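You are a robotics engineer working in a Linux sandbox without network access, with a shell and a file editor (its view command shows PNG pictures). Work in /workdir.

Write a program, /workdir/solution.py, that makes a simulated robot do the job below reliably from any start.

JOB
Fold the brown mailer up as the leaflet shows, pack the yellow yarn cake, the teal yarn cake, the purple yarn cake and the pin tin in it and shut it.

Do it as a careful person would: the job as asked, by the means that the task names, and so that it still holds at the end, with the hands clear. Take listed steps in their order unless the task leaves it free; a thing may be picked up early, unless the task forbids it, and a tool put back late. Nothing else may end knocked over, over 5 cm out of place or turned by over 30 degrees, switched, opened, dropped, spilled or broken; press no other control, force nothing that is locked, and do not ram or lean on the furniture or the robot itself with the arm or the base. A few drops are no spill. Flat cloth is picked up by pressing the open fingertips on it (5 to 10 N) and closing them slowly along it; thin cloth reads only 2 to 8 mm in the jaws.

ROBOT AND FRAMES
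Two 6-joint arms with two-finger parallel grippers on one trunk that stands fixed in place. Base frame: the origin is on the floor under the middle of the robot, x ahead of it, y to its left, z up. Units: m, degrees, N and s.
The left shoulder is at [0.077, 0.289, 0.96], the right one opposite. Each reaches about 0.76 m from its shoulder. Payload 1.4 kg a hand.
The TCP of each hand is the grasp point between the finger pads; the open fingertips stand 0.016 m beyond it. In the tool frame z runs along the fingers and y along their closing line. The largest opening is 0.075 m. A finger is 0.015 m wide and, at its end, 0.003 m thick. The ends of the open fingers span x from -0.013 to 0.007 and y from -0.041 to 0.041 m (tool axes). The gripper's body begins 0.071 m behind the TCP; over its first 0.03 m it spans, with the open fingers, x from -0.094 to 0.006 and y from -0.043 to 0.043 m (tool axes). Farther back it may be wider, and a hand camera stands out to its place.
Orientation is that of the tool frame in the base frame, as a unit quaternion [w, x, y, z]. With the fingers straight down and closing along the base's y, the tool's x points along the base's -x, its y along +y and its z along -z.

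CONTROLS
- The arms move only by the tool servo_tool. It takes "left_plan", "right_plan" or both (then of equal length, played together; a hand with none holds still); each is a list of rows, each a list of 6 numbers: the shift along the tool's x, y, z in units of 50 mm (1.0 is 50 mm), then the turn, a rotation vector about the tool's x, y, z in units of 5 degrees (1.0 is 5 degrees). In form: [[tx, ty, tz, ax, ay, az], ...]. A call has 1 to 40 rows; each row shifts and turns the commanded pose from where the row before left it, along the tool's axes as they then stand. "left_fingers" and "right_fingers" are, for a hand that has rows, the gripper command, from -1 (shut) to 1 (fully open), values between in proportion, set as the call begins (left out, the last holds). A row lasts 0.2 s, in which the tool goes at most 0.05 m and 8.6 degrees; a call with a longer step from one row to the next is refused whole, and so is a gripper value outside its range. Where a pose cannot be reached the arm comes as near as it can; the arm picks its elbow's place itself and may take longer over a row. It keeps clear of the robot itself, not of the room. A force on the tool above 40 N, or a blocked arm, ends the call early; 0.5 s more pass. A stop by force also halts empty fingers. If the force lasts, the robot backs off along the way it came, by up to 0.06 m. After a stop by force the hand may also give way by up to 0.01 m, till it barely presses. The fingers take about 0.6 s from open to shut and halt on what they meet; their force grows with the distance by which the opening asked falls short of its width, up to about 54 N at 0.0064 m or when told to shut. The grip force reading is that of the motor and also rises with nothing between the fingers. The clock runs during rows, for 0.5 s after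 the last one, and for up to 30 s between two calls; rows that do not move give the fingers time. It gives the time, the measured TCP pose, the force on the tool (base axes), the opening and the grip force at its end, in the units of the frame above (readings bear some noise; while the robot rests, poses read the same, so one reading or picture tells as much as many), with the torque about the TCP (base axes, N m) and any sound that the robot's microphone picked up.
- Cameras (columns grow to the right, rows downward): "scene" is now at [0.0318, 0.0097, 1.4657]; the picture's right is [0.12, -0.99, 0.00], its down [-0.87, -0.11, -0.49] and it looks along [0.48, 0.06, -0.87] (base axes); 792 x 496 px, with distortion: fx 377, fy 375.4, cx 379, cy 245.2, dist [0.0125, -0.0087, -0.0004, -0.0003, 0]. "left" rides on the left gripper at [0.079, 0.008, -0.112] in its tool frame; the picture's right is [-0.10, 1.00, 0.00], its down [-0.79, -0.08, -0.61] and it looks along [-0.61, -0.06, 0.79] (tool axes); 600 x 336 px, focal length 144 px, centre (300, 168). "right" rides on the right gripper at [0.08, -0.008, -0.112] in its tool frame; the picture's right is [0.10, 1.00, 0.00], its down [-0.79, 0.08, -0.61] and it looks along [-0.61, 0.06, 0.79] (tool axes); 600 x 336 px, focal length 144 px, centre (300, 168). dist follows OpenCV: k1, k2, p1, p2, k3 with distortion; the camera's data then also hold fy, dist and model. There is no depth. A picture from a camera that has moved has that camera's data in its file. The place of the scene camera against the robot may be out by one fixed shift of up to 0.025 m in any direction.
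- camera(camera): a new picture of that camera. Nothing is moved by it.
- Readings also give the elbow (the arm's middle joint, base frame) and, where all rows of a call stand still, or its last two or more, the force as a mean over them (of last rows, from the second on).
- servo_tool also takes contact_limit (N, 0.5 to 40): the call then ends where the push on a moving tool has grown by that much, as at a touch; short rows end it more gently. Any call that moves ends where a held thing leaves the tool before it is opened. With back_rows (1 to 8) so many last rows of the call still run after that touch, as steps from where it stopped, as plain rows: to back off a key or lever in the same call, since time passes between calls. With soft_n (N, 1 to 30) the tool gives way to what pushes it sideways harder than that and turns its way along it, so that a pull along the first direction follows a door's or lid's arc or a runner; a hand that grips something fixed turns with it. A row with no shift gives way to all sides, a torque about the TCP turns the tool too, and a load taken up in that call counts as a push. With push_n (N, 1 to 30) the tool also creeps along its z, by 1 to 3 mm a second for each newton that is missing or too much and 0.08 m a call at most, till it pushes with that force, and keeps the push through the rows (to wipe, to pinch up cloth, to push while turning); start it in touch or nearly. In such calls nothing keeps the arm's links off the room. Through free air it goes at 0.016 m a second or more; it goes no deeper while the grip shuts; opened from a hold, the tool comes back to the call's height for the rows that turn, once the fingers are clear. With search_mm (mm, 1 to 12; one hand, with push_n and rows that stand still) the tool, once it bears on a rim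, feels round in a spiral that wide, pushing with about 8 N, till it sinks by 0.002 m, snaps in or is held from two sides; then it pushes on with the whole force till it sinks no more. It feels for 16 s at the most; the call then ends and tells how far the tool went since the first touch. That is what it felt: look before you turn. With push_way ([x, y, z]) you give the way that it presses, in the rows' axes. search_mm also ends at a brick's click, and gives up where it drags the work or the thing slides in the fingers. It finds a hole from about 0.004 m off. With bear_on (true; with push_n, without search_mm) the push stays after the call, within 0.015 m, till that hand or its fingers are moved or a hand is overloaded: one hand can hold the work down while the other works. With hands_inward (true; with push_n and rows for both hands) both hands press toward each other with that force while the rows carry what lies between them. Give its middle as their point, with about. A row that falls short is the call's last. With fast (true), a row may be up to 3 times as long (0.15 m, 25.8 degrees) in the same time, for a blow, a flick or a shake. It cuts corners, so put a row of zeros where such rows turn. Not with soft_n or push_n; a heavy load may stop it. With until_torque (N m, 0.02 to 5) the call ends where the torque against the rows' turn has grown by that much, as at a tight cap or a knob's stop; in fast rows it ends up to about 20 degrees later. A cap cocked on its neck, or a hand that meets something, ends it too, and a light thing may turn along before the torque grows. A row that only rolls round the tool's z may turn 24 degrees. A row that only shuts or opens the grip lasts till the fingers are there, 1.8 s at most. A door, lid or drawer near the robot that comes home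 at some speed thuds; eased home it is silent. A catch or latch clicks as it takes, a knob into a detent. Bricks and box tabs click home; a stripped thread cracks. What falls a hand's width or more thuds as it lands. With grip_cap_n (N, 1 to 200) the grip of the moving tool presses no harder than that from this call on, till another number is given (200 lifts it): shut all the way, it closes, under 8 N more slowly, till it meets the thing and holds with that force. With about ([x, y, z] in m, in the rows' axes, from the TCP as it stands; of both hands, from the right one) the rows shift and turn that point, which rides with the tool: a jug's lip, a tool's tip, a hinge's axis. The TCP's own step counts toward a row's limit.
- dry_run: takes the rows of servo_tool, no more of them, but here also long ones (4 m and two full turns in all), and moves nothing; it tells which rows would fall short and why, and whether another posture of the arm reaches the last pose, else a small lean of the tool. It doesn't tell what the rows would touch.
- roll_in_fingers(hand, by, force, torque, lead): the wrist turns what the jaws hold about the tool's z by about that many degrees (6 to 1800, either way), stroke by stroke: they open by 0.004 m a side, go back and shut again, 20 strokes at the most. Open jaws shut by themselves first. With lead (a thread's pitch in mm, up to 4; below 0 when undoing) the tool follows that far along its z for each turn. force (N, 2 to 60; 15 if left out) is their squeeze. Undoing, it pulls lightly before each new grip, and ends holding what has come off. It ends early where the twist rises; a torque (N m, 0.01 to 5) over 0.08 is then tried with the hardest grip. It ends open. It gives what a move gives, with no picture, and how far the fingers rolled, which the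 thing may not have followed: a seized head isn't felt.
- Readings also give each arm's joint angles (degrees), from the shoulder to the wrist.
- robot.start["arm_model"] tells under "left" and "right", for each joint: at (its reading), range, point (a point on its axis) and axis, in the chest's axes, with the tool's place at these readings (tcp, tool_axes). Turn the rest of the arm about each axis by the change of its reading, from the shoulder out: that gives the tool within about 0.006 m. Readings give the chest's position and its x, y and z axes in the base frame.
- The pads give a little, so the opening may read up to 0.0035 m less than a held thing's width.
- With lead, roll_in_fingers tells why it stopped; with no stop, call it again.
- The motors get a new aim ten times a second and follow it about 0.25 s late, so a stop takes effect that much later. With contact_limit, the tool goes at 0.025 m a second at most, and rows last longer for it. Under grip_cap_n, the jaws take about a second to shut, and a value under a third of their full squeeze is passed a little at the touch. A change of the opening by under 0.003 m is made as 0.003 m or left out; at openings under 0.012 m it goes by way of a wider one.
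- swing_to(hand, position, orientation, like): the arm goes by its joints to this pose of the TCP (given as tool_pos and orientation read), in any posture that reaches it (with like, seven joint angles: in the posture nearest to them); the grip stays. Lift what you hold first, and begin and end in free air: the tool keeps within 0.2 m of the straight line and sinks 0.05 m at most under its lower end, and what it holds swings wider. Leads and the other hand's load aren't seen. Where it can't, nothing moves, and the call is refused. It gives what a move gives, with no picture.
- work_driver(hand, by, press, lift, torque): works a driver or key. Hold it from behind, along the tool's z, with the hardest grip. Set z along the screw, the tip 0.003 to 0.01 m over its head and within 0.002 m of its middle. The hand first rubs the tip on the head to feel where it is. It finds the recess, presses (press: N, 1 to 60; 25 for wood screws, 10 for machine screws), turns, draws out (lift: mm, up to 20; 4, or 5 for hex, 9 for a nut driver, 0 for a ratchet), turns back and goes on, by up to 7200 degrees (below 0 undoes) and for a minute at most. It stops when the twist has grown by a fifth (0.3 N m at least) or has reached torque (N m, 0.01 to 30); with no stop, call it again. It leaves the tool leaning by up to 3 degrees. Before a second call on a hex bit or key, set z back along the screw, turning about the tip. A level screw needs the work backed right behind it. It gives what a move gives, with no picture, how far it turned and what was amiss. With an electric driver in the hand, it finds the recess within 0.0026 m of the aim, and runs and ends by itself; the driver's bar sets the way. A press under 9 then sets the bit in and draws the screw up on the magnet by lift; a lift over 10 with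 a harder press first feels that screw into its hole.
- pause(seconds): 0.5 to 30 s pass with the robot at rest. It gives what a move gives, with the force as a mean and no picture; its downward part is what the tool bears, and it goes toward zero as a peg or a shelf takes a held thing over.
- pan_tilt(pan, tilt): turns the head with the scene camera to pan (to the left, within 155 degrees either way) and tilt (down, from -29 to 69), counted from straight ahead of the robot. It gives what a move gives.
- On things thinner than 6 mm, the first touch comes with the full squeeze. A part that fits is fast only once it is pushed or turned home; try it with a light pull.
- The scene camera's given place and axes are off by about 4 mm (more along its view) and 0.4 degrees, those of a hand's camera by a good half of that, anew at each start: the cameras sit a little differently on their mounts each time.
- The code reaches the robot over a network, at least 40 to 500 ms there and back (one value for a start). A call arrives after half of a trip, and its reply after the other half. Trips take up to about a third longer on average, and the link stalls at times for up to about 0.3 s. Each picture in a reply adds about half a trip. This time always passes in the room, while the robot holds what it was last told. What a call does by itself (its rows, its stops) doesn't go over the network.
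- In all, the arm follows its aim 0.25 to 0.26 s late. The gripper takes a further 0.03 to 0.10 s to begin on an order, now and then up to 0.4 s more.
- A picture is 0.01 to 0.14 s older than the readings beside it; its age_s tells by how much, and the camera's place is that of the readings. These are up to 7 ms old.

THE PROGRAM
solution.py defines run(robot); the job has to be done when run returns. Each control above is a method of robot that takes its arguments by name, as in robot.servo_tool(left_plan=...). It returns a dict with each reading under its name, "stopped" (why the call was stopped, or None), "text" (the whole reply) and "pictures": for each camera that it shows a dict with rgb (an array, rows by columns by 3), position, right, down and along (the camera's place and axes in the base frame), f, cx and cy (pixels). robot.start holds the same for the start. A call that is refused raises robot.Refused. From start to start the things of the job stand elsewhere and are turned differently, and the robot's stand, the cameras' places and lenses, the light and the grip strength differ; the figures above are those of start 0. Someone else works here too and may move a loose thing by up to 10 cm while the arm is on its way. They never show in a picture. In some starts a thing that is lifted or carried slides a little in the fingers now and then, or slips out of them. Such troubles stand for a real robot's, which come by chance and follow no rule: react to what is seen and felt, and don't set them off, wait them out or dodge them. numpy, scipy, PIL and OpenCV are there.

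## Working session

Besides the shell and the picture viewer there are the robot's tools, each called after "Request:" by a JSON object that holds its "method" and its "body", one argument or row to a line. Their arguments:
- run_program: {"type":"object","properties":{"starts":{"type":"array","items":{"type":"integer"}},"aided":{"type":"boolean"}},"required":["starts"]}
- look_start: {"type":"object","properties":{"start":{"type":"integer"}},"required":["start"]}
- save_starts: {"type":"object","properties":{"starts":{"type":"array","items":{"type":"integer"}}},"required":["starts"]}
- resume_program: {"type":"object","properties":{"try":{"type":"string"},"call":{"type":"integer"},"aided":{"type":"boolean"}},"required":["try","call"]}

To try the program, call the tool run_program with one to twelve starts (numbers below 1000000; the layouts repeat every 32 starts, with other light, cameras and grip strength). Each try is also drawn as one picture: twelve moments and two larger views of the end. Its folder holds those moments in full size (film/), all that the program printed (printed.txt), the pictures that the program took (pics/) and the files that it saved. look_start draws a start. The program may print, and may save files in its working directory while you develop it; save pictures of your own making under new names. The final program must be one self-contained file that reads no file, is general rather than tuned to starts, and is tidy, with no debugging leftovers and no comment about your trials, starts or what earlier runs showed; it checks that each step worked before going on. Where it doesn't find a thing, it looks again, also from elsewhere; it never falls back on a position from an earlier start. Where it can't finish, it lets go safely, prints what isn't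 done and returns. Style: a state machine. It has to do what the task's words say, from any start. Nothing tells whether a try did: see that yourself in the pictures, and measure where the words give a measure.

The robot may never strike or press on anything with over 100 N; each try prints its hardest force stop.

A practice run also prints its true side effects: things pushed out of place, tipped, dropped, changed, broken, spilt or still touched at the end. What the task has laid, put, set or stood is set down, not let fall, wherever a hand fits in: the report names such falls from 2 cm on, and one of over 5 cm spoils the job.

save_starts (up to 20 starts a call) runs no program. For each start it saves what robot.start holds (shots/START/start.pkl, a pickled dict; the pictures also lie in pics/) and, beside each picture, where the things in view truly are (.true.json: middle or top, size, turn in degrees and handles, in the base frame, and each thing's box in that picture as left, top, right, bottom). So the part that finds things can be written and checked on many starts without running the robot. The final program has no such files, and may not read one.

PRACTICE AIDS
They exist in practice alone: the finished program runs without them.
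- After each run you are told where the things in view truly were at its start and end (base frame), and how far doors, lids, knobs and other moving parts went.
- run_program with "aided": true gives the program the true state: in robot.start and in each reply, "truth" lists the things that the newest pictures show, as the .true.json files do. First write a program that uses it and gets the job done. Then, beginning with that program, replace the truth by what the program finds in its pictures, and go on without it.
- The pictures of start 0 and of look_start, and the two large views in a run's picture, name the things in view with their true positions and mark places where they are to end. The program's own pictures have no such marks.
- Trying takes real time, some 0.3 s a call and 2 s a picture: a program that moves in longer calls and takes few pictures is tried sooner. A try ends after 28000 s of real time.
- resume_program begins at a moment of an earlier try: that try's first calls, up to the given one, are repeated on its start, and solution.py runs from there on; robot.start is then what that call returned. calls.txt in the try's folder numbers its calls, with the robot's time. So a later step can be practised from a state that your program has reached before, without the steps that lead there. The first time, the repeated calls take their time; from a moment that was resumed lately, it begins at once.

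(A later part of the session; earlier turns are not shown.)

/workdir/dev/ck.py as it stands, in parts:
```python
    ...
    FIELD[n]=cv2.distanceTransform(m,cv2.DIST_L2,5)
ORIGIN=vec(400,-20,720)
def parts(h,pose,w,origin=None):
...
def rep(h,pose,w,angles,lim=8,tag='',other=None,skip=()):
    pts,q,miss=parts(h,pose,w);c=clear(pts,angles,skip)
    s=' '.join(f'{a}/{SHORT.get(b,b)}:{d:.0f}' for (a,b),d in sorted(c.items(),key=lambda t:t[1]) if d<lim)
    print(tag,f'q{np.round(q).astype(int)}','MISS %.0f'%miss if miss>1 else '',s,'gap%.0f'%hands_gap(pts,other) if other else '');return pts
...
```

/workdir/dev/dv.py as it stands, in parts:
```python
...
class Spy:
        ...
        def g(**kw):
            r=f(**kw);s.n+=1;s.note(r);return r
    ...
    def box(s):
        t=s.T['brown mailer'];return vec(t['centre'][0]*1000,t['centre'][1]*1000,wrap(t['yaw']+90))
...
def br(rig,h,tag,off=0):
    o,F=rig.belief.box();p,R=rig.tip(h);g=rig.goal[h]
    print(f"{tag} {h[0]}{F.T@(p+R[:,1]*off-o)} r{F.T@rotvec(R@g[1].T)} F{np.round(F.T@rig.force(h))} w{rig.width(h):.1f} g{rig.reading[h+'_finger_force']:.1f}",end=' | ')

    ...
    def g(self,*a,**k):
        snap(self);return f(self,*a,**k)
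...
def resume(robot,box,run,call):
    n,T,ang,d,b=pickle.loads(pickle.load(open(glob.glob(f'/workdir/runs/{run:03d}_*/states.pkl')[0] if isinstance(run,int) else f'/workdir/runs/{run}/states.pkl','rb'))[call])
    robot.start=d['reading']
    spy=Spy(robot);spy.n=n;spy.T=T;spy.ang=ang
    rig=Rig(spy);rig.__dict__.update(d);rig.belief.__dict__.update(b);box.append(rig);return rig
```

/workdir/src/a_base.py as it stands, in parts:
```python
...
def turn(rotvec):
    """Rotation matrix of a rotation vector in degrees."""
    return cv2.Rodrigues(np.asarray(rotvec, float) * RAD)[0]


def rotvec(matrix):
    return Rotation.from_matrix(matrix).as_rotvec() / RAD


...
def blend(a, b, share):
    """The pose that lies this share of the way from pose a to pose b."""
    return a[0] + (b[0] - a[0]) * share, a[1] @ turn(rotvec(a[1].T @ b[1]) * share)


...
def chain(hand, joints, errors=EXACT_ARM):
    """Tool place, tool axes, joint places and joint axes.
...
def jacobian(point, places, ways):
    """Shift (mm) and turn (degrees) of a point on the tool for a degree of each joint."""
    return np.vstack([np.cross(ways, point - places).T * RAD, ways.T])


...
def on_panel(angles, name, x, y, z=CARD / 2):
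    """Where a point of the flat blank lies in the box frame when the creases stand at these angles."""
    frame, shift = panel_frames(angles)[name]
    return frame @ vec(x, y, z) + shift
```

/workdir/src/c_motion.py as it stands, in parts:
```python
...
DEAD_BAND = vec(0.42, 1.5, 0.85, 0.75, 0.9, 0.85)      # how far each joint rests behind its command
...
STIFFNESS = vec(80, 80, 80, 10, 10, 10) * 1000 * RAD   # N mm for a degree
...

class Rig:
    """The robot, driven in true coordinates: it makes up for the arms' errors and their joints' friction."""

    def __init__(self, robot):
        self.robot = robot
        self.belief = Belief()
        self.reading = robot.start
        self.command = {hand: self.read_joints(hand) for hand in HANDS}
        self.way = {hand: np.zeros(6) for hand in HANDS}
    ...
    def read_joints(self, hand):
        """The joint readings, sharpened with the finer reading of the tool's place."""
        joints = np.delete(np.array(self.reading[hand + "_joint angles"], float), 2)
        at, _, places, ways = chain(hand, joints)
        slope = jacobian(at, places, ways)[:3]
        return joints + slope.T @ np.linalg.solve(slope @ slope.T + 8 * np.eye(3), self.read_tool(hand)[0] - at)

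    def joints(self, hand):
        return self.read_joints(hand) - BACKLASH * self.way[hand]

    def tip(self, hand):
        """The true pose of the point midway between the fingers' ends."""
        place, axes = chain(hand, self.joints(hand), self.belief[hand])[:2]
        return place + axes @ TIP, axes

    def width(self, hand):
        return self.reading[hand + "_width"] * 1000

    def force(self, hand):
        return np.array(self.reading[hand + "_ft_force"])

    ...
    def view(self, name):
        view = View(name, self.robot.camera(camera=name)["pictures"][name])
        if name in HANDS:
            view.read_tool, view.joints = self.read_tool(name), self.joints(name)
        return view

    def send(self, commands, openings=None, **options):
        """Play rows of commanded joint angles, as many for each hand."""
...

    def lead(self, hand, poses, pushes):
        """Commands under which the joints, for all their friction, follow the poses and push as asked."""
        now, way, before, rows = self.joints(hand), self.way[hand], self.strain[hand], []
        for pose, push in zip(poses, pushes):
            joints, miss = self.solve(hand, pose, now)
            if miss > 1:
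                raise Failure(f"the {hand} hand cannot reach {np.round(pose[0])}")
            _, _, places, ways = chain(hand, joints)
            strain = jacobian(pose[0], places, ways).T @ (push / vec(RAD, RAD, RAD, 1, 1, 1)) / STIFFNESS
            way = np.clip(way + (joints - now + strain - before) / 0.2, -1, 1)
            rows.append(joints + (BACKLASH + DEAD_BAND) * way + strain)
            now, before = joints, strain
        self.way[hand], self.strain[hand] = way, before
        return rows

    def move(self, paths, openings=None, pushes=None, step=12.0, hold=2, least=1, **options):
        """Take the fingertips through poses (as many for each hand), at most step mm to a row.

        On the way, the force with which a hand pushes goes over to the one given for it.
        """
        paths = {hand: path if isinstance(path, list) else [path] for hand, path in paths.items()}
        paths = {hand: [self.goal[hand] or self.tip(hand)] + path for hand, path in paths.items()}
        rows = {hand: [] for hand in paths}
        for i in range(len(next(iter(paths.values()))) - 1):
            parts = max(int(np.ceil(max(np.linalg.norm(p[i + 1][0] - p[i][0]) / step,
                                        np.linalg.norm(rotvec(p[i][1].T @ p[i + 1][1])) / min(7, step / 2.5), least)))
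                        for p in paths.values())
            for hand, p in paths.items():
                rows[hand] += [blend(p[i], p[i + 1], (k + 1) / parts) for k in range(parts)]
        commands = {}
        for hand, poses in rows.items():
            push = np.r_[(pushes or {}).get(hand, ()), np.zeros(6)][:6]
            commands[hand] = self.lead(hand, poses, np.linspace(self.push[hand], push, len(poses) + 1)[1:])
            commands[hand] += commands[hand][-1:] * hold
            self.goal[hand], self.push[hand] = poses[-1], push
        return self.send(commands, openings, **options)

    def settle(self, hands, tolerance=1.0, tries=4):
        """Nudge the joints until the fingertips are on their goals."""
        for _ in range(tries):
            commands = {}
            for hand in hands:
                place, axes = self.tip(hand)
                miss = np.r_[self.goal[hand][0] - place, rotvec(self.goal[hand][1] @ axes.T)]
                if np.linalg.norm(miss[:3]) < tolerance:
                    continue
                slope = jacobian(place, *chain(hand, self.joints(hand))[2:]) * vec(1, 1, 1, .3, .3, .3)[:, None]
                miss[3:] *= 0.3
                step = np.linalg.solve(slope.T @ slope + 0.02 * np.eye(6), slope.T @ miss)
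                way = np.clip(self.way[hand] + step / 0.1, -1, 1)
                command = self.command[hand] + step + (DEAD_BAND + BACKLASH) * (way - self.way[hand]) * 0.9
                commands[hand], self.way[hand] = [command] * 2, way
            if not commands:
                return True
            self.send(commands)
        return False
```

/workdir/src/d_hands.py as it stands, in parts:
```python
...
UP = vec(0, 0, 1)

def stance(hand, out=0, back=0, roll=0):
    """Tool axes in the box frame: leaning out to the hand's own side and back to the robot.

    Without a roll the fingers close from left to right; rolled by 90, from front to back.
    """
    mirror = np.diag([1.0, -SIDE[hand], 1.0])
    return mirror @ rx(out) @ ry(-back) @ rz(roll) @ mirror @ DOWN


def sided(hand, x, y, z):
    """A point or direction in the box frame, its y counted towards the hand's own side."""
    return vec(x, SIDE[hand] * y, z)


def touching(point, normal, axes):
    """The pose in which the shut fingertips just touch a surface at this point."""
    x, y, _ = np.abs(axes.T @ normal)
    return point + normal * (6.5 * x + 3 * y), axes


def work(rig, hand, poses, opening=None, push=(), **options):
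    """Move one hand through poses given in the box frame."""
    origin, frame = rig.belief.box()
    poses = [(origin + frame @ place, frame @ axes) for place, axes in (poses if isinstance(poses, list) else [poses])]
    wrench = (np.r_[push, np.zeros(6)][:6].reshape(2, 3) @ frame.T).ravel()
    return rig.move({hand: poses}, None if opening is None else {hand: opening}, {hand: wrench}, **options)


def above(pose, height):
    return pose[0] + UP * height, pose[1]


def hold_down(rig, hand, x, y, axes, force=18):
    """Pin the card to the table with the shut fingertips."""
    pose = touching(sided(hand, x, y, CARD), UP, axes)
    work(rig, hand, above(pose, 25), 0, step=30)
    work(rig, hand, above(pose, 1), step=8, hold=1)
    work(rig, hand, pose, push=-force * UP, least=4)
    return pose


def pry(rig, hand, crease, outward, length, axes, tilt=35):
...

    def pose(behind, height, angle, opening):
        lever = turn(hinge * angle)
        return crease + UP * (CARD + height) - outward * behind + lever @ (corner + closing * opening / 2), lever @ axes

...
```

Request:
{"method": "resume_program", "body": {
  "try": "runs/027_start12",
  "call": 104,
  "aided": true
}}

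```text
start 12: the program ran to its end; ended at 253 s after 29 calls; force stops 0; side effects: yarn box is still touched; picture: runs/029_start12/film.png
truly, at the start (base frame, m): brown mailer middle [0.384, -0.015, 0.721], turned -78.0 degrees; yellow yarn cake middle [0.503, -0.303, 0.734], turned 29.0 degrees; brown mailer inside top [0.388, -0.015, 0.723], turned -78.0 degrees; teal yarn cake middle [0.309, -0.266, 0.734], turned -35.0 degrees; purple yarn cake middle [0.41, 0.251, 0.734], turned -152.0 degrees; pin tin middle [0.492, 0.182, 0.73], turned 15.0 degrees; brown mailer right front ear middle [0.33, -0.147, 0.721], turned to -0.0 degrees (shut 90.0, open 0.0); brown mailer right wall top middle [0.415, -0.167, 0.721], turned to 0.0 degrees (shut 90.0, open 0.0); brown mailer right inner wall middle [0.421, -0.196, 0.721], turned to 0.0 degrees (shut 90.0, open 0.0); brown mailer right outer wall middle [0.409, -0.138, 0.721], turned to -0.0 degrees (shut 90.0, open 0.0); brown mailer right back ear middle [0.485, -0.116, 0.721], turned to 0.0 degrees (shut 90.0, open 0.0); brown mailer front wall middle [0.305, -0.031, 0.721], turned to 0.0 degrees (shut 90.0, open 0.0); brown mailer back wall middle [0.463, 0.001, 0.721], turned to -0.0 degrees (shut 90.0, open 0.0); brown mailer right lid wing middle [0.562, -0.087, 0.721], turned to 0.0 degrees (shut 90.0, open 0.0); brown mailer lid middle [0.54, 0.016, 0.721], turned to -0.0 degrees (shut 90.0, open 0.0); brown mailer left front ear middle [0.283, 0.085, 0.721], turned to -0.0 degrees (shut 90.0, open 0.0)
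truly, at the end (base frame, m): brown mailer middle [0.39, -0.021, 0.721], turned -90.0 degrees; yellow yarn cake middle [0.47, -0.289, 0.734], turned 30.0 degrees; brown mailer inside top [0.394, -0.021, 0.723], turned -90.0 degrees; teal yarn cake middle [0.284, -0.328, 0.734], turned -35.0 degrees; purple yarn cake middle [0.301, 0.33, 0.734], turned -152.0 degrees; pin tin middle [0.401, 0.39, 0.73], turned 14.0 degrees; brown mailer front wall middle [0.31, -0.021, 0.722], turned to 0.1 degrees (shut 90.0, open 0.0); brown mailer right outer wall middle [0.39, -0.146, 0.722], turned to 0.0 degrees (shut 90.0, open 0.0); brown mailer right wall top middle [0.39, -0.176, 0.722], turned to 0.1 degrees (shut 90.0, open 0.0); brown mailer right back ear middle [0.469, -0.139, 0.722], turned to 0.1 degrees (shut 90.0, open 0.0); brown mailer left front ear middle [0.31, 0.097, 0.722], turned to 0.0 degrees (shut 90.0, open 0.0); brown mailer left outer wall middle [0.389, 0.104, 0.722], turned to 0.0 degrees (shut 90.0, open 0.0); brown mailer right front ear middle [0.311, -0.139, 0.722], turned to 0.0 degrees (shut 90.0, open 0.0); brown mailer right inner wall middle [0.39, -0.205, 0.722], turned to -0.0 degrees (shut 90.0, open 0.0); brown mailer back wall middle [0.47, -0.02, 0.722], turned to 0.2 degrees (shut 90.0, open 0.0); brown mailer left wall top middle [0.389, 0.134, 0.722], turned to 0.1 degrees (shut 90.0, open 0.0)
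truly, parts that move: brown mailer right front ear turns from 90 (shut) to 0 (open) degrees: -0 at the start, -0 to -0 on the way, 0 at the end; brown mailer right wall top turns from 90 (shut) to 0 (open) degrees: 0 at the start, 0 to 0.1 on the way, 0.1 at the end; brown mailer right inner wall turns from 90 (shut) to 0 (open) degrees: 0 at the start, 0 to 0 on the way, -0 at the end; brown mailer right outer wall turns from 90 (shut) to 0 (open) degrees: -0 at the start, -0 to -0 on the way, 0 at the end; brown mailer right back ear turns from 90 (shut) to 0 (open) degrees: 0 at the start, 0 to 0.1 on the way, 0.1 at the end; brown mailer front wall turns from 90 (shut) to 0 (open) degrees: 0 at the start, 0 to 0.1 on the way, 0.1 at the end; brown mailer back wall turns from 90 (shut) to 0 (open) degrees: -0 at the start, -0.1 to 13.8 on the way, 0.2 at the end; brown mailer right lid wing turns from 90 (shut) to 0 (open) degrees: 0 at the start, 0 to 50.7 on the way, 28 at the end
39.199999999999996
hold l[-29.4  29.5  -3. ] r[-0.2  1.3 -0.3] F[-1. -1. 21.] w0.0 g43.2 | [117]  box[390. -21.   0.] z1 t0 Rw:13
in r[ 155.5 -113.1    2.7] r[-1.   0.6 -1.6] F[ 4. -6. -1.] w0.0 g44.8 | [120]  box[390. -21.   0.] z1 t0 Rw:24
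40 r[ 136.3 -103.    41.8] r[-2.6 -1.3 -0.9] F[ 1. -1. -5.] w0.0 g44.5 | [122]  box[390. -21.   0.] z1 t0 back:14 lid:5 Rw:51
60 r[ 98.2 -72.2  61.3] r[-0.1 -0.1  0.1] F[-5.  0.  1.] w0.0 g45.4 | [124]  box[390. -21.   0.] z1 t0 Rw:28
90 r[ 60.1 -71.8  45.3] r[-0.1  1.  -0. ] F[ 5. -1. -2.] w0.0 g45.2 | [126]  box[390. -21.   0.] z1 t0 Rw:28
120 r[ 36.8 -69.8  42.8] r[0.1 0.6 0.1] F[ 5. -1. -3.] w0.0 g44.5 | [128]  box[390. -21.   0.] z1 t0 
140 r[ 21.3 -71.4  34.8] r[0.1 0.8 0.1] F[ 4. -2. -2.] w0.0 g44.9 | [130]  box[390. -21.   0.] z1 t0 
155 r[ 13.9 -71.1  26.7] r[-0.1  0.4  0.1] F[ 2. -1.  1.] w0.0 g45.1 | [132]  box[390. -21.   0.] z1 t0 
END call 133
```

```bash
cd /workdir; python3 - <<'EOF'
s=open('src/d_hands.py').read()
a=s.index('def stance');b=s.index('def sided')
s=s[:a]+'''def stance(hand, lean=0, toward=0, heading=0):
    """Tool axes in the box frame.

    The hand leans towards the robot (toward = 0) or its own side (90).  The fingers close from left
    to right (heading = 0) or from front to back (90, their broad side turned to the other hand).
    """
    mirror = np.diag([1.0, -SIDE[hand], 1.0])
    return mirror @ rz(toward) @ ry(-lean) @ rz(heading - toward) @ mirror @ DOWN


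'''+s[b:]
a=s.index('def touching');b=s.index('def work')
s=s[:a]+'''def touching(point, normal, axes, opening=0, finger=None):
    """The pose in which a fingertip just touches a surface at this point.

    Of open fingers it is the one that lies in the direction given as finger.
    """
    x, y, _ = axes.T @ normal
    if finger is None:
        return point + normal * (6.5 * abs(x) + 3 * abs(y)), axes
    closing = axes[:, 1] * np.sign(axes[:, 1] @ finger)
    return point + normal * (6.5 * abs(x) + 1.5 * abs(y)) - closing * (opening / 2 + 1.5), axes


'''+s[b:]
open('src/d_hands.py','w').write(s)
s=open('dev/ck.py').read()
a=s.index('def stance');b=s.index('def rep')
s=s[:a]+s[b:]
s=s.replace('vec(400,-20,720)','vec(388,-22,720)')
open('dev/ck.py','w').write(s)
EOF
cat > /tmp/a.py <<'EOF'
exec(open('/workdir/dev/ck.py').read())
h='right';hold=parts('left',touching(sided('left',-25,30,3),UP,stance('left',42,0,90)),0)[0]
for lean in(60,65):
  for tw in (75,):
    ax=stance(h,lean,tw,tw-90)
    for y in(143,70): rep(h,touching(sided(h,152,y,1),UP,ax,72,-UP),72,{'right wing':28,'back':(y<100)*6},tag=f'in {lean} {y}',lim=12,other=hold)
ax=stance(h,62,75,-15)
for th,u,b in((20,90,5),(40,80,15),(60,72,25),(80,65,30),(90,65,30),(100,65,35)):
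    A={'back':th,'right wing':25}
    R=ry(-b)@ax;n=ry(-th)@-UP
    rep(h,touching(on_panel(A,'back',54+u,-70,0),n,R,72,-UP),72,A,tag=f'arc {th}',lim=14,other=hold)
EOF
time python3 /tmp/a.py
```

```text
in 60 143 q[-1 65 76 16 33 26]   gap153
in 60 70 q[ 7 65 80  2 37 39]  tip/lid:0 fing/lid:0 fing/Rw:0 tip/Rw:5 body/Rw:9 gap94
in 65 143 q[-2 66 78 10 28 28]   gap159
in 65 70 q[ 6 66 82 -6 32 43]  fing/lid:0 fing/Rw:0 tip/lid:1 tip/Rw:4 body/Rw:10 gap98
arc 20 q[ 7 57 92 -9 36 40]  tip/lid:0 fing/lid:0 fing/Rw:0 tip/Rw:3 body/Rw:12 gap86
arc 40 q[  8  48 108 -26  37  40]  tip/lid:0 fing/lid:0 fing/Rw:0 tip/Rw:5 body/Rw:10 gap71
arc 60 q[  9  43 122 -44  39  39]  tip/lid:0 fing/Rw:0 fing/lid:0 body/Rw:5 tip/Rw:6 fing/back:13 tip/back:13 gap67
arc 80 q[ 10  41 132 -55  40  38]  tip/lid:0 fing/lid:0 fing/Rw:0 body/Rw:0 tip/Rw:6 tip/back:7 fing/back:8 fing/Rbe:12 gap67
arc 90 q[ 10  40 134 -57  40  38]  tip/lid:0 fing/lid:0 fing/Rw:0 body/Rw:0 fing/tuck:1 tip/Rw:6 tip/back:8 fing/back:10 gap67
arc 100 q[ 10  40 139 -67  41  37]  tip/lid:0 fing/lid:0 fing/tuck:0 fing/Rw:0 body/Rw:0 tip/Rw:6 tip/back:8 fing/back:11 gap54
real	0m0.715s
user	0m0.663s
sys	0m0.128s
```

```bash
cd /workdir; ls runs/029_start12; cat > solution.py <<'EOF'
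exec(open('/workdir/dev/dv.py').read())
@dev
def run(robot,box):
    rig=resume(robot,box,29,116);h='right'
    ax=stance(h,62,75,-15)
    T=lambda x,y,z:touching(sided(h,x,y,z),UP,ax,72,-UP)
    def B(tag): 
        p,R=rig.tip(h);br(rig,h,tag,-np.sign(R[2,1])*37.5)
    work(rig,h,T(150,160,25),72,step=20)
    work(rig,h,T(150,143,.5),step=8);B('down')
    work(rig,h,T(152,105,.5),step=6);B('in');A(rig)
    work(rig,h,T(152,68,.5),step=6);B('in');A(rig);rig.view(h)
    def P(th,u,b,y=68):
        return touching(on_panel({'back':th},'back',54+u,-y,0),ry(-th)@-UP,ry(-b)@ax,72,-UP)
    work(rig,h,[P(10,95,0),P(25,88,8),P(40,80,15)],step=8);B('40');A(rig)
    work(rig,h,[P(57,72,25),P(75,68,30)],step=8,hold=8);B('75');A(rig)
    work(rig,h,[P(50,75,20),P(25,85,8),P(20,90,5,150)],step=10);B('out');A(rig)
EOF
```

```text
calls.txt
film
film.png
pics
printed.txt
solution.py
states.pkl
```

Request:
{"method": "resume_program", "body": {
  "try": "runs/029_start12",
  "call": 116,
  "aided": true
}}

```text
start 12: the program ran to its end; ended at 254 s after 13 calls; force stops 0; side effects: yarn box is still touched; picture: runs/030_start12/film.png
truly, at the start (base frame, m): brown mailer middle [0.384, -0.015, 0.721], turned -78.0 degrees; yellow yarn cake middle [0.503, -0.303, 0.734], turned 29.0 degrees; brown mailer inside top [0.388, -0.015, 0.723], turned -78.0 degrees; teal yarn cake middle [0.309, -0.266, 0.734], turned -35.0 degrees; purple yarn cake middle [0.41, 0.251, 0.734], turned -152.0 degrees; pin tin middle [0.492, 0.182, 0.73], turned 15.0 degrees; brown mailer right front ear middle [0.33, -0.147, 0.721], turned to -0.0 degrees (shut 90.0, open 0.0); brown mailer right wall top middle [0.415, -0.167, 0.721], turned to 0.0 degrees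 (shut 90.0, open 0.0); brown mailer right inner wall middle [0.421, -0.196, 0.721], turned to 0.0 degrees (shut 90.0, open 0.0); brown mailer right outer wall middle [0.409, -0.138, 0.721], turned to -0.0 degrees (shut 90.0, open 0.0); brown mailer right back ear middle [0.485, -0.116, 0.721], turned to 0.0 degrees (shut 90.0, open 0.0); brown mailer front wall middle [0.305, -0.031, 0.721], turned to 0.0 degrees (shut 90.0, open 0.0); brown mailer back wall middle [0.463, 0.001, 0.721], turned to -0.0 degrees (shut 90.0, open 0.0); brown mailer right lid wing middle [0.562, -0.087, 0.721], turned to 0.0 degrees (shut 90.0, open 0.0); brown mailer lid middle [0.54, 0.016, 0.721], turned to -0.0 degrees (shut 90.0, open 0.0); brown mailer left front ear middle [0.283, 0.085, 0.721], turned to -0.0 degrees (shut 90.0, open 0.0)
truly, at the end (base frame, m): brown mailer middle [0.39, -0.021, 0.721], turned -90.0 degrees; yellow yarn cake middle [0.47, -0.289, 0.734], turned 30.0 degrees; brown mailer inside top [0.394, -0.021, 0.723], turned -90.0 degrees; teal yarn cake middle [0.284, -0.328, 0.734], turned -35.0 degrees; purple yarn cake middle [0.301, 0.33, 0.734], turned -152.0 degrees; pin tin middle [0.401, 0.39, 0.73], turned 14.0 degrees; brown mailer right lid wing middle [0.533, -0.126, 0.779], turned to 17.9 degrees (shut 90.0, open 0.0); brown mailer front wall middle [0.309, -0.021, 0.722], turned to 0.0 degrees (shut 90.0, open 0.0); brown mailer right back ear middle [0.466, -0.139, 0.734], turned to 0.1 degrees (shut 90.0, open 0.0); brown mailer left front ear middle [0.31, 0.098, 0.722], turned to 0.0 degrees (shut 90.0, open 0.0); brown mailer left outer wall middle [0.39, 0.104, 0.722], turned to 0.0 degrees (shut 90.0, open 0.0); brown mailer back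 wall middle [0.467, -0.021, 0.735], turned to 29.3 degrees (shut 90.0, open 0.0); brown mailer left wall top middle [0.39, 0.134, 0.722], turned to 0.1 degrees (shut 90.0, open 0.0); brown mailer left back ear middle [0.466, 0.098, 0.734], turned to 0.0 degrees (shut 90.0, open 0.0); brown mailer lid middle [0.535, -0.021, 0.774], turned to 0.8 degrees (shut 90.0, open 0.0); brown mailer right wall top middle [0.39, -0.176, 0.722], turned to 0.1 degrees (shut 90.0, open 0.0)
truly, parts that move: brown mailer right front ear turns from 90 (shut) to 0 (open) degrees: -0 at the start, -0 to -0 on the way, 0 at the end; brown mailer right wall top turns from 90 (shut) to 0 (open) degrees: 0 at the start, 0 to 0.1 on the way, 0.1 at the end; brown mailer right inner wall turns from 90 (shut) to 0 (open) degrees: 0 at the start, 0 to 0 on the way, -0 at the end; brown mailer right outer wall turns from 90 (shut) to 0 (open) degrees: -0 at the start, -0 to -0 on the way, 0 at the end; brown mailer right back ear turns from 90 (shut) to 0 (open) degrees: 0 at the start, 0 to 0.1 on the way, 0.1 at the end; brown mailer front wall turns from 90 (shut) to 0 (open) degrees: 0 at the start, 0 to 0 on the way, 0 at the end; brown mailer back wall turns from 90 (shut) to 0 (open) degrees: -0 at the start, -0.1 to 63.4 on the way, 29.3 at the end; brown mailer right lid wing turns from 90 (shut) to 0 (open) degrees: 0 at the start, 0 to 39.4 on the way, 17.9 at the end
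down r[ 148.8 -142.8    2.5] r[0.1 0.6 0.1] F[ 1. -0.  1.] w71.7 g0.0 | in r[ 152.4 -108.     1.5] r[-0.2  0.4 -0.4] F[ 5. -2. -2.] w71.7 g0.1 | [120]  box[390. -21.   0.] z1 t0 Rw:18
in r[157.  -80.2   0.9] r[-0.6 -0.2 -1.6] F[ 3. -5.  1.] w71.7 g0.1 | [122]  box[390. -21.   0.] z1 t0 back:4 lid:1 Rw:27
40 r[128.2 -80.2  39.7] r[-2.6 -1.3 -2.4] F[ 7. -2. -5.] w72.1 g2.1 | [125]  box[390. -21.   0.] z1 t0 back:32 lid:5 Rw:32
75 r[ 94.3 -80.9  66.6] r[-1.8 -2.5 -3.2] F[ 6. -2. -4.] w72.1 g1.0 | [127]  box[390. -21.   0.] z1 t0 back:63 lid:5 Rw:32
out r[ 141.1 -151.6   27.6] r[-0.2 -0.   0. ] F[-5.  1.  2.] w71.7 g0.0 | [129]  box[390. -21.   0.] z1 t0 back:29 lid:1 Rw:18
END call 129
```

```bash
cd /workdir; cat > solution.py <<'EOF'
exec(open('/workdir/dev/dv.py').read())
@dev
def run(robot,box):
    rig=resume(robot,box,30,129);h='right'
    def P(th,u,tw,y=68):
        return touching(on_panel({'back':th},'back',54+u,-y,0),ry(-th)@-UP,stance(h,52,tw,tw-90))
    work(rig,h,P(8,100,75,150),0,step=12)
    work(rig,h,P(8,95,75),step=12);br(rig,h,'in');A(rig)
    work(rig,h,[P(35,72,80),P(55,60,85),P(75,50,90)],step=8);br(rig,h,'75');A(rig)
    work(rig,h,[P(th,46,90) for th in(90,105,120)],step=8);br(rig,h,'120');A(rig)
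    work(rig,h,[P(th,46,90) for th in(130,140)],step=8);br(rig,h,'140');A(rig)
    work(rig,h,[P(th,46,90) for th in(160,)],step=8);br(rig,h,'160');A(rig);rig.view(h)
EOF
```

```text
(no output)
```

Request:
{"method": "resume_program", "body": {
  "try": "runs/030_start12",
  "call": 129,
  "aided": true
}}

```text
start 12: the program ran to its end; ended at 272 s after 12 calls; force stops 0; side effects: yarn box is still touched; yarn box back is still touched; yarn box lid is still touched; yarn box right dust is still touched; picture: runs/031_start12/film.png
truly, at the start (base frame, m): brown mailer middle [0.384, -0.015, 0.721], turned -78.0 degrees; yellow yarn cake middle [0.503, -0.303, 0.734], turned 29.0 degrees; brown mailer inside top [0.388, -0.015, 0.723], turned -78.0 degrees; teal yarn cake middle [0.309, -0.266, 0.734], turned -35.0 degrees; purple yarn cake middle [0.41, 0.251, 0.734], turned -152.0 degrees; pin tin middle [0.492, 0.182, 0.73], turned 15.0 degrees; brown mailer right front ear middle [0.33, -0.147, 0.721], turned to -0.0 degrees (shut 90.0, open 0.0); brown mailer right wall top middle [0.415, -0.167, 0.721], turned to 0.0 degrees (shut 90.0, open 0.0); brown mailer right inner wall middle [0.421, -0.196, 0.721], turned to 0.0 degrees (shut 90.0, open 0.0); brown mailer right outer wall middle [0.409, -0.138, 0.721], turned to -0.0 degrees (shut 90.0, open 0.0); brown mailer right back ear middle [0.485, -0.116, 0.721], turned to 0.0 degrees (shut 90.0, open 0.0); brown mailer front wall middle [0.305, -0.031, 0.721], turned to 0.0 degrees (shut 90.0, open 0.0); brown mailer back wall middle [0.463, 0.001, 0.721], turned to -0.0 degrees (shut 90.0, open 0.0); brown mailer right lid wing middle [0.562, -0.087, 0.721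], turned to 0.0 degrees (shut 90.0, open 0.0); brown mailer lid middle [0.54, 0.016, 0.721], turned to -0.0 degrees (shut 90.0, open 0.0); brown mailer left front ear middle [0.283, 0.085, 0.721], turned to -0.0 degrees (shut 90.0, open 0.0)
truly, at the end (base frame, m): brown mailer middle [0.39, -0.02, 0.721], turned -90.0 degrees; yellow yarn cake middle [0.47, -0.289, 0.734], turned 30.0 degrees; brown mailer inside top [0.394, -0.02, 0.723], turned -90.0 degrees; teal yarn cake middle [0.284, -0.328, 0.734], turned -35.0 degrees; purple yarn cake middle [0.301, 0.33, 0.734], turned -152.0 degrees; pin tin middle [0.401, 0.39, 0.73], turned 14.0 degrees; brown mailer right back ear middle [0.448, -0.139, 0.746], turned to 0.1 degrees (shut 90.0, open 0.0); brown mailer right lid wing middle [0.454, -0.123, 0.829], turned to 35.8 degrees (shut 90.0, open 0.0); brown mailer front wall middle [0.31, -0.021, 0.722], turned to 0.0 degrees (shut 90.0, open 0.0); brown mailer right outer wall middle [0.39, -0.145, 0.722], turned to 0.0 degrees (shut 90.0, open 0.0); brown mailer back wall middle [0.448, -0.02, 0.748], turned to 81.8 degrees (shut 90.0, open 0.0); brown mailer left front ear middle [0.31, 0.098, 0.722], turned to 0.0 degrees (shut 90.0, open 0.0); brown mailer left outer wall middle [0.389, 0.105, 0.722], turned to 0.1 degrees (shut 90.0, open 0.0); brown mailer lid middle [0.464, -0.02, 0.825], turned to -5.6 degrees (shut 90.0, open 0.0); brown mailer right wall top middle [0.391, -0.175, 0.722], turned to 0.1 degrees (shut 90.0, open 0.0); brown mailer right inner wall middle [0.391, -0.205, 0.722], turned to -0.0 degrees (shut 90.0, open 0.0)
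truly, parts that move: brown mailer right front ear turns from 90 (shut) to 0 (open) degrees: -0 at the start, -0 to -0 on the way, 0 at the end; brown mailer right wall top turns from 90 (shut) to 0 (open) degrees: 0 at the start, 0 to 0.1 on the way, 0.1 at the end; brown mailer right inner wall turns from 90 (shut) to 0 (open) degrees: 0 at the start, 0 to 0 on the way, -0 at the end; brown mailer right outer wall turns from 90 (shut) to 0 (open) degrees: -0 at the start, -0 to -0 on the way, 0 at the end; brown mailer right back ear turns from 90 (shut) to 0 (open) degrees: 0 at the start, 0 to 0.1 on the way, 0.1 at the end; brown mailer front wall turns from 90 (shut) to 0 (open) degrees: 0 at the start, 0 to 0 on the way, 0 at the end; brown mailer back wall turns from 90 (shut) to 0 (open) degrees: -0 at the start, -0 to 81.8 on the way, 81.8 at the end; brown mailer right lid wing turns from 90 (shut) to 0 (open) degrees: 0 at the start, 0 to 45.4 on the way, 35.8 at the end
in r[148.5 -79.7   2.3] r[-0.8  1.1 -1.1] F[ 5. -5. -3.] w0.0 g45.0 | [132]  box[390. -20.   0.] z1 t0 back:20 lid:-1 Rw:45
75 r[ 91.8 -77.7  40.2] r[-1.6 -4.  -1. ] F[ 5. -2. -1.] w0.0 g45.3 | [134]  box[390. -20.   0.] z1 t0 back:58 lid:1 Rw:45
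120 r[ 75.6 -78.8  46.7] r[-0.6 -8.9 -1.4] F[10. -4. -3.] w0.0 g45.6 | [136]  box[390. -20.   0.] z1 t0 back:75 lid:-6 Rw:42
140 r[ 69.7 -78.6  47.3] r[ -0.3 -10.6  -1.7] F[10. -5.  1.] w0.0 g45.8 | [138]  box[390. -20.   0.] z1 t0 back:80 lid:-9 Rw:41
160 r[ 67.7 -78.   45.2] r[  1.5 -11.4  -2.3] F[ 7. -9. 10.] w0.0 g45.7 | [140]  box[390. -20.   0.] z1 t0 back:82 lid:-6 Rw:36
END call 141
```

```bash
cd /workdir; python3 dev/mont.py -1 3 1.6 290,90,590,310 scene right
```

```text
/workdir/runs/031_start12 (2880, 1611) 7
```

View /workdir/dev/m.png

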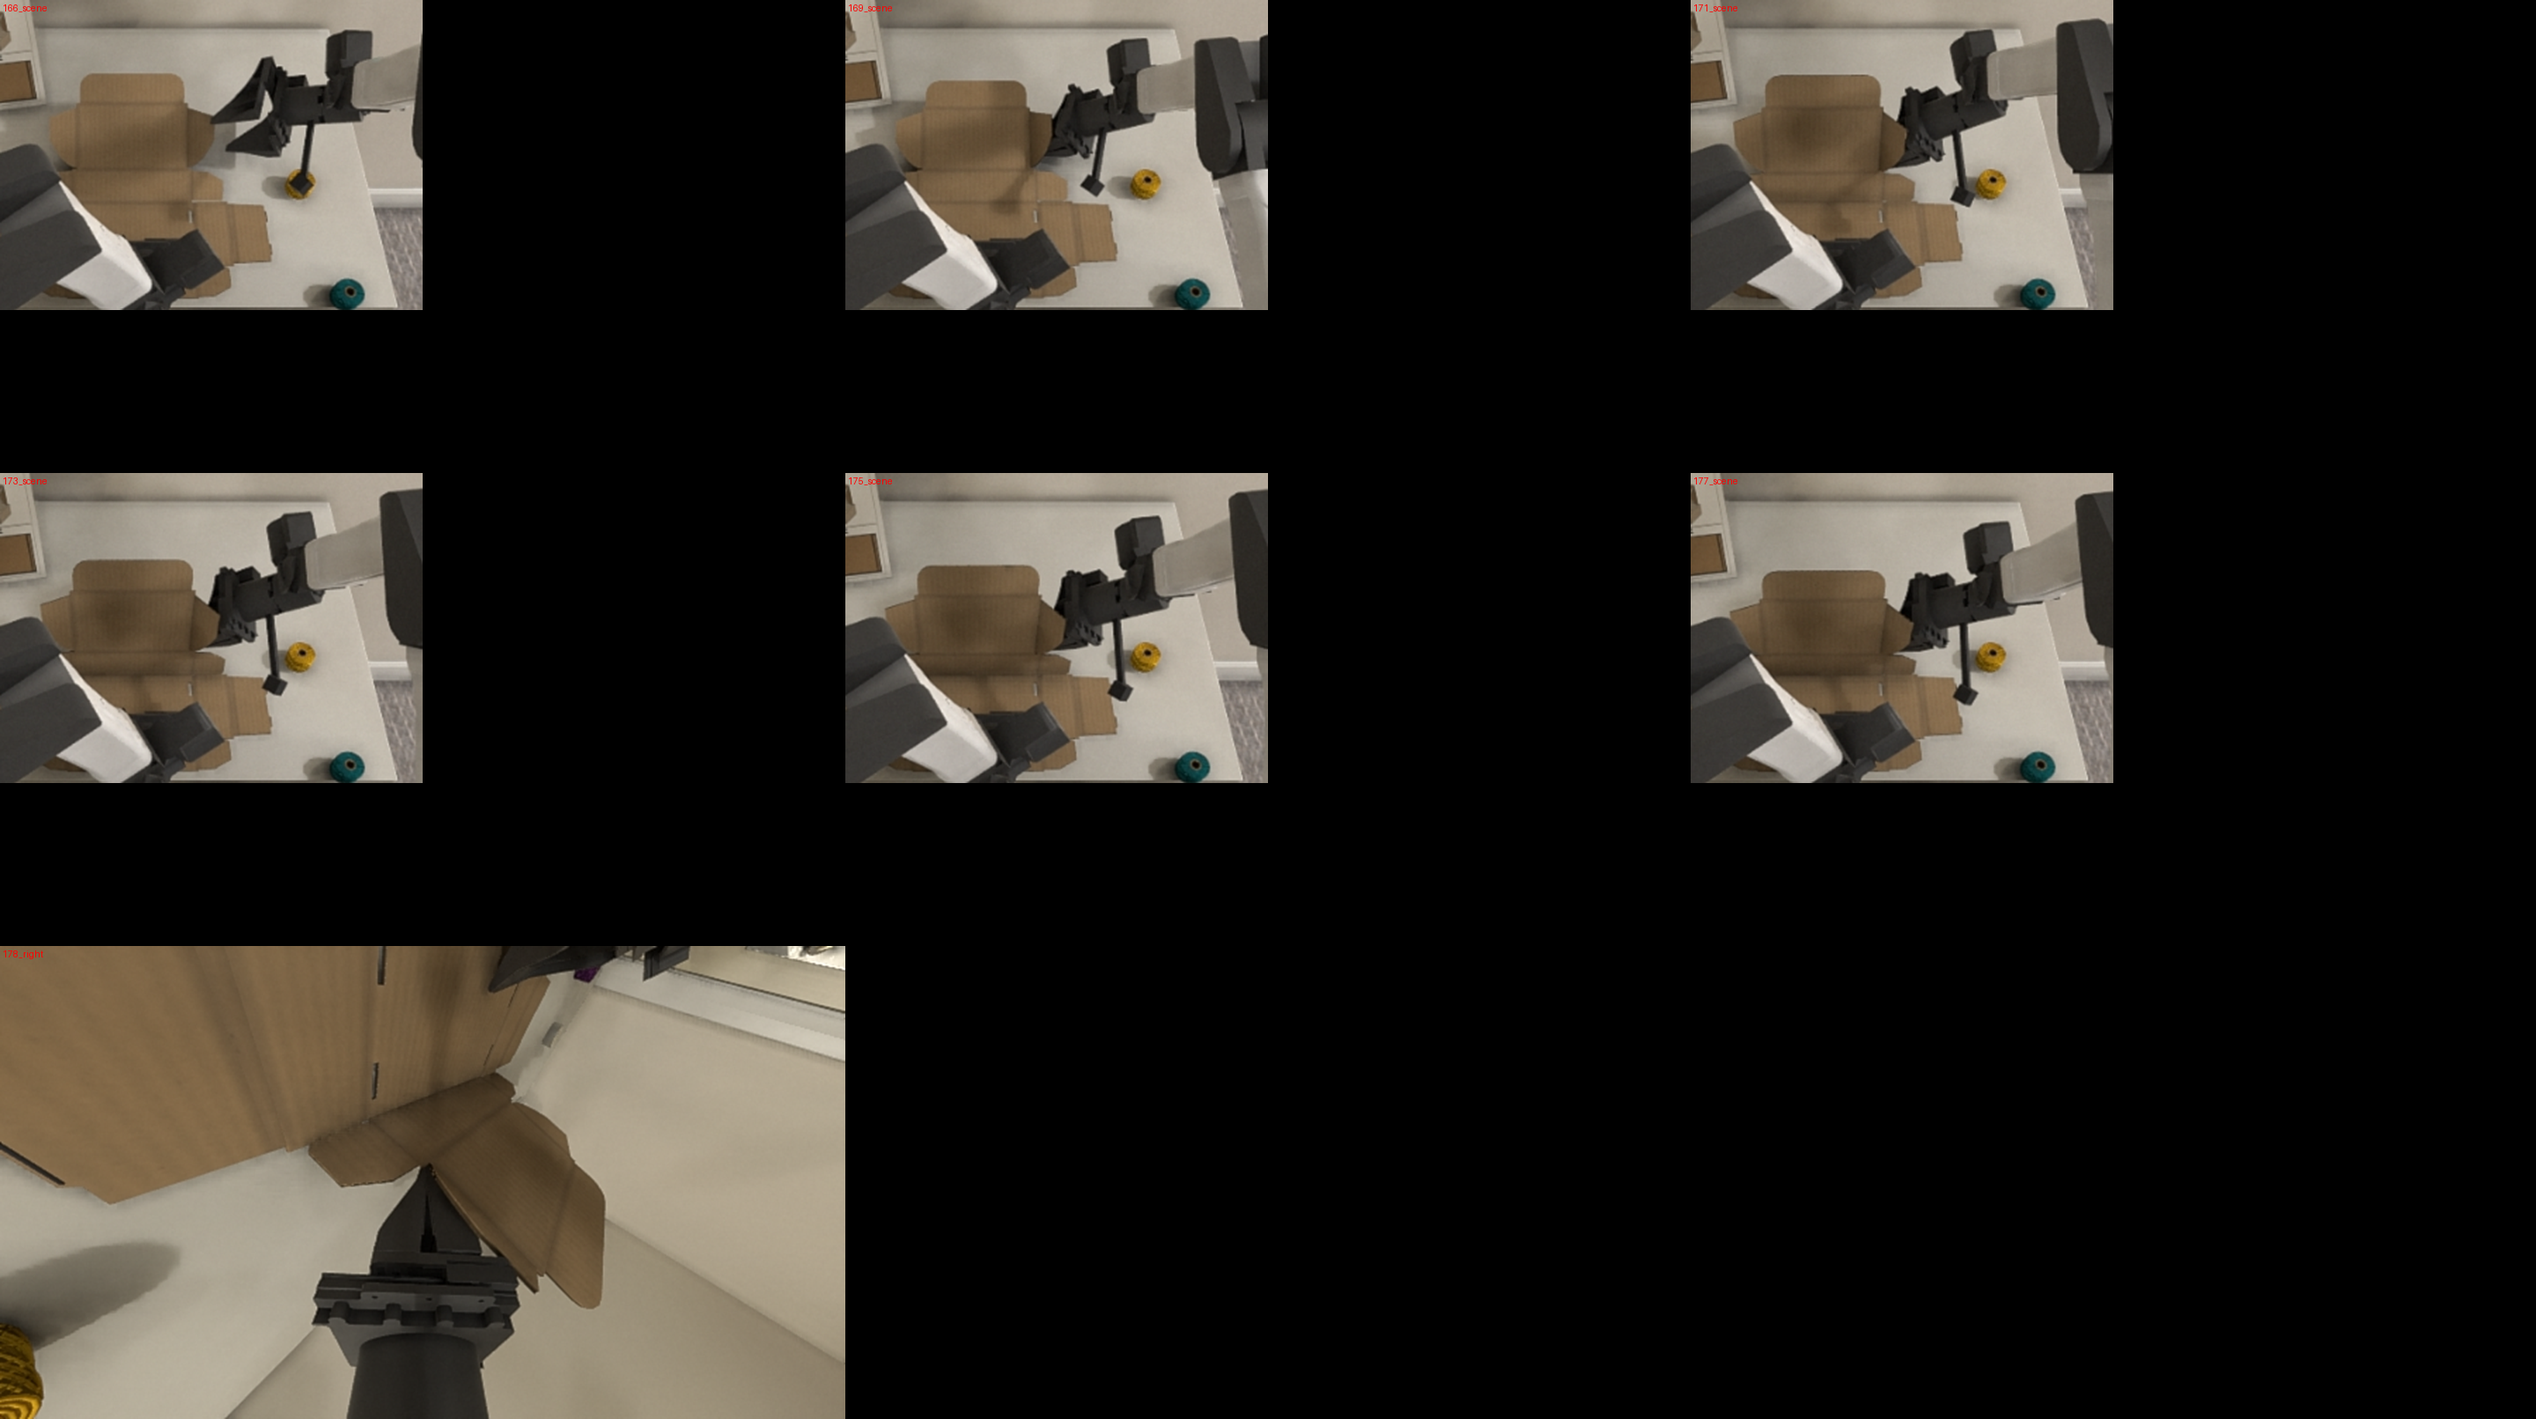

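```bash
cd /workdir; python3 - <<'EOF'
s=open('src/c_motion.py').read()
a=s.index('    def move(');b=s.index('    def settle(')
s=s[:a]+'''    def move(self, paths, openings=None, step=12.0, hold=2, least=1, **options):
        """Take the fingertips through aims (as many for each hand), at most step mm to a row.

        An aim is a place, tool axes and, if the hand is to push there, a force or a wrench.
        """
        aims = {}
        for hand, path in paths.items():
            aims[hand] = [(*(self.goal[hand] or self.tip(hand)), self.push[hand])]
            aims[hand] += [(*aim[:2], wrench(*aim[2:])) for aim in (path if isinstance(path, list) else [path])]
        rows = {hand: [] for hand in aims}
        for pairs in zip(*(zip(path, path[1:]) for path in aims.values())):
            parts = int(np.ceil(max(max(np.linalg.norm(b[0] - a[0]) / step, least,
                                        np.linalg.norm(rotvec(a[1].T @ b[1])) / min(7, step / 2.5)) for a, b in pairs)))
            for hand, (a, b) in zip(aims, pairs):
                rows[hand] += [(*blend(a, b, k), a[2] + (b[2] - a[2]) * k) for k in np.arange(1, parts + 1) / parts]
        commands = {hand: self.lead(hand, rows[hand]) for hand in aims}
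        for hand in aims:
            commands[hand] += commands[hand][-1:] * hold
            self.goal[hand], self.push[hand] = rows[hand][-1][:2], rows[hand][-1][2]
        return self.send(commands, openings, **options)

    def load(self, hand):
        """The force with which the fingertips push, from how far the joints have given way."""
        _, _, places, ways = chain(hand, self.joints(hand))
        slope = jacobian(self.tip(hand)[0], places, ways)[:3].T / RAD / (STIFFNESS * DEAD_BAND)[:, None]
        strain = (self.command[hand] - self.read_joints(hand)) / DEAD_BAND - 0.7 * self.way[hand]
        return np.linalg.lstsq(slope, strain, rcond=None)[0]

'''+s[b:]
s=s.replace('''    def lead(self, hand, poses, pushes):
        """Commands under which the joints, for all their friction, follow the poses and push as asked."""''','''    def lead(self, hand, aims):
        """Commands under which the joints, for all their friction, follow the aims and push as asked."""''')
s=s.replace("for pose, push in zip(poses, pushes):","for *pose, push in aims:")
s=s.replace('''class Rig:''','''def wrench(push=()):
    return np.r_[push, np.zeros(6)][:6]


class Rig:''')
open('src/c_motion.py','w').write(s)
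s=open('src/d_hands.py').read()
a=s.index('def work');b=s.index('def above')
s=s[:a]+'''def placed(rig, aims):
    """Aims in the box frame, turned into the base frame."""
    origin, frame = rig.belief.box()
    return [(origin + frame @ place, frame @ axes, (wrench(*push).reshape(2, 3) @ frame.T).ravel())
            for place, axes, *push in (aims if isinstance(aims, list) else [aims])]


def work(rig, hand, aims, opening=None, **options):
    """Move one hand through aims given in the box frame."""
    return rig.move({hand: placed(rig, aims)}, None if opening is None else {hand: opening}, **options)


def spring(stiffness, angle, rest=0):
    """The torque (N mm) with which a crease resists at this angle: it yields beyond some ten degrees."""
    return stiffness * max(0, min(angle - rest, 0.42 * angle + 6))


'''+s[b:]
s=s.replace("work(rig, hand, pose, push=-force * UP, least=4)","work(rig, hand, (*pose, -force * UP), least=4)")
a=s.index('    def pose(behind');
s=s[:a]+'''    def aim(behind, height, angle, opening, force=0, share=0):
        lever = turn(hinge * angle)
        place = crease + UP * (CARD + height) - outward * behind + lever @ (corner + closing * opening / 2)
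        return place, lever @ axes, np.r_[-force * UP, np.cross(outward * span * share / 2, force * UP)]

    start, level = (72 - length) / 2 + 3, -CARD / span / RAD
    work(rig, hand, aim(start, 30, -2.4, 72), 72, step=30)
    work(rig, hand, aim(start, 5, -2.4, 72), step=8)
    work(rig, hand, aim(start, 0, -2.4, 72, 4), step=3)
    work(rig, hand, aim(7, 0, level, span, 5), span, least=3)
    work(rig, hand, aim(7, 0, level, span, 18, 0.4), least=3, hold=0)
    work(rig, hand, aim(7, 0, level, span, 18, 0.4), 0, least=3, grip_cap_n=10)
    work(rig, hand, [aim(7, 0, 3, span, 18, 0.5), aim(7, 3 * np.sin(tilt * RAD), tilt, span, 18, 1)], step=10, hold=6)
    held = rig.width(hand)
    work(rig, hand, aim(7, 30, tilt, span), held + 4, step=10, grip_cap_n=200)
    return held
'''
open('src/d_hands.py','w').write(s)
s=open('dev/dv.py').read()
s=s.replace('''F{np.round(F.T@rig.force(h))} w{rig.width(h):.1f} g{rig.reading[h+'_finger_force']:.1f}",end''','''d{np.round(F.T@(p-g[0]))} L{F.T@rig.load(h)} w{rig.width(h):.1f}",end''').replace(''' r{F.T@rotvec(R@g[1].T)} ''',' ')
open('dev/dv.py','w').write(s)
EOF
cat > solution.py <<'EOF'
exec(open('/workdir/dev/dv.py').read())
@dev
def run(robot,box):
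    rig=resume(robot,box,29,116);h='right'
    ax=stance(h,62,75,-15)
    T=lambda x,y,z:touching(sided(h,x,y,z),UP,ax,72,-UP)
    def B(tag): 
        p,R=rig.tip(h);br(rig,h,tag,-np.sign(R[2,1])*37.5)
    work(rig,h,T(150,160,25),72,step=20)
    work(rig,h,T(150,143,.5),step=8)
    work(rig,h,[T(150,110,.5),(*T(148,64,1.5),sided(h,0,-1.5,0))],step=6);B('in');A(rig)
    def P(th,u,b,y=64):
        n=ry(-th)@-UP
        return (*touching(on_panel({'back':th},'back',54+u,-y,0),n,ry(-b)@ax,72,-UP),-n*spring(5,th)/u)
    work(rig,h,[P(10,92,0),P(25,85,10),P(40,78,20)],step=8);B('40');A(rig)
    work(rig,h,[P(57,70,30),P(75,65,38)],step=8);B('75');A(rig)
    work(rig,h,[P(88,62,43),P(100,62,45)],step=8,hold=10);B('100');A(rig)
    work(rig,h,[P(75,65,38),P(50,70,25)[:2],P(35,80,15)[:2],P(35,80,15,150)[:2]],step=10);B('out');A(rig)
    def P(th,u,tw,y=68):
        n=ry(-th)@-UP
        return (*touching(on_panel({'back':th},'back',54+u,-y,0),n,stance(h,52,tw,tw-90)),-n*spring(5,th,55)/u)
    work(rig,h,P(5,95,80,160),0,step=12)
    work(rig,h,P(5,95,80),step=12);br(rig,h,'in');A(rig)
    work(rig,h,[P(30,65,90),P(55,52,90),P(75,48,90)],step=8);br(rig,h,'75');A(rig)
    work(rig,h,[P(th,46,90) for th in(90,105,120)],step=8);br(rig,h,'120');A(rig)
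    work(rig,h,[P(th,46,90) for th in(130,140)],step=8);br(rig,h,'140');A(rig)
    work(rig,h,[P(th,46,90) for th in(155,)],step=8);br(rig,h,'155');A(rig);rig.view(h)
EOF
```

```text
(no output)
```

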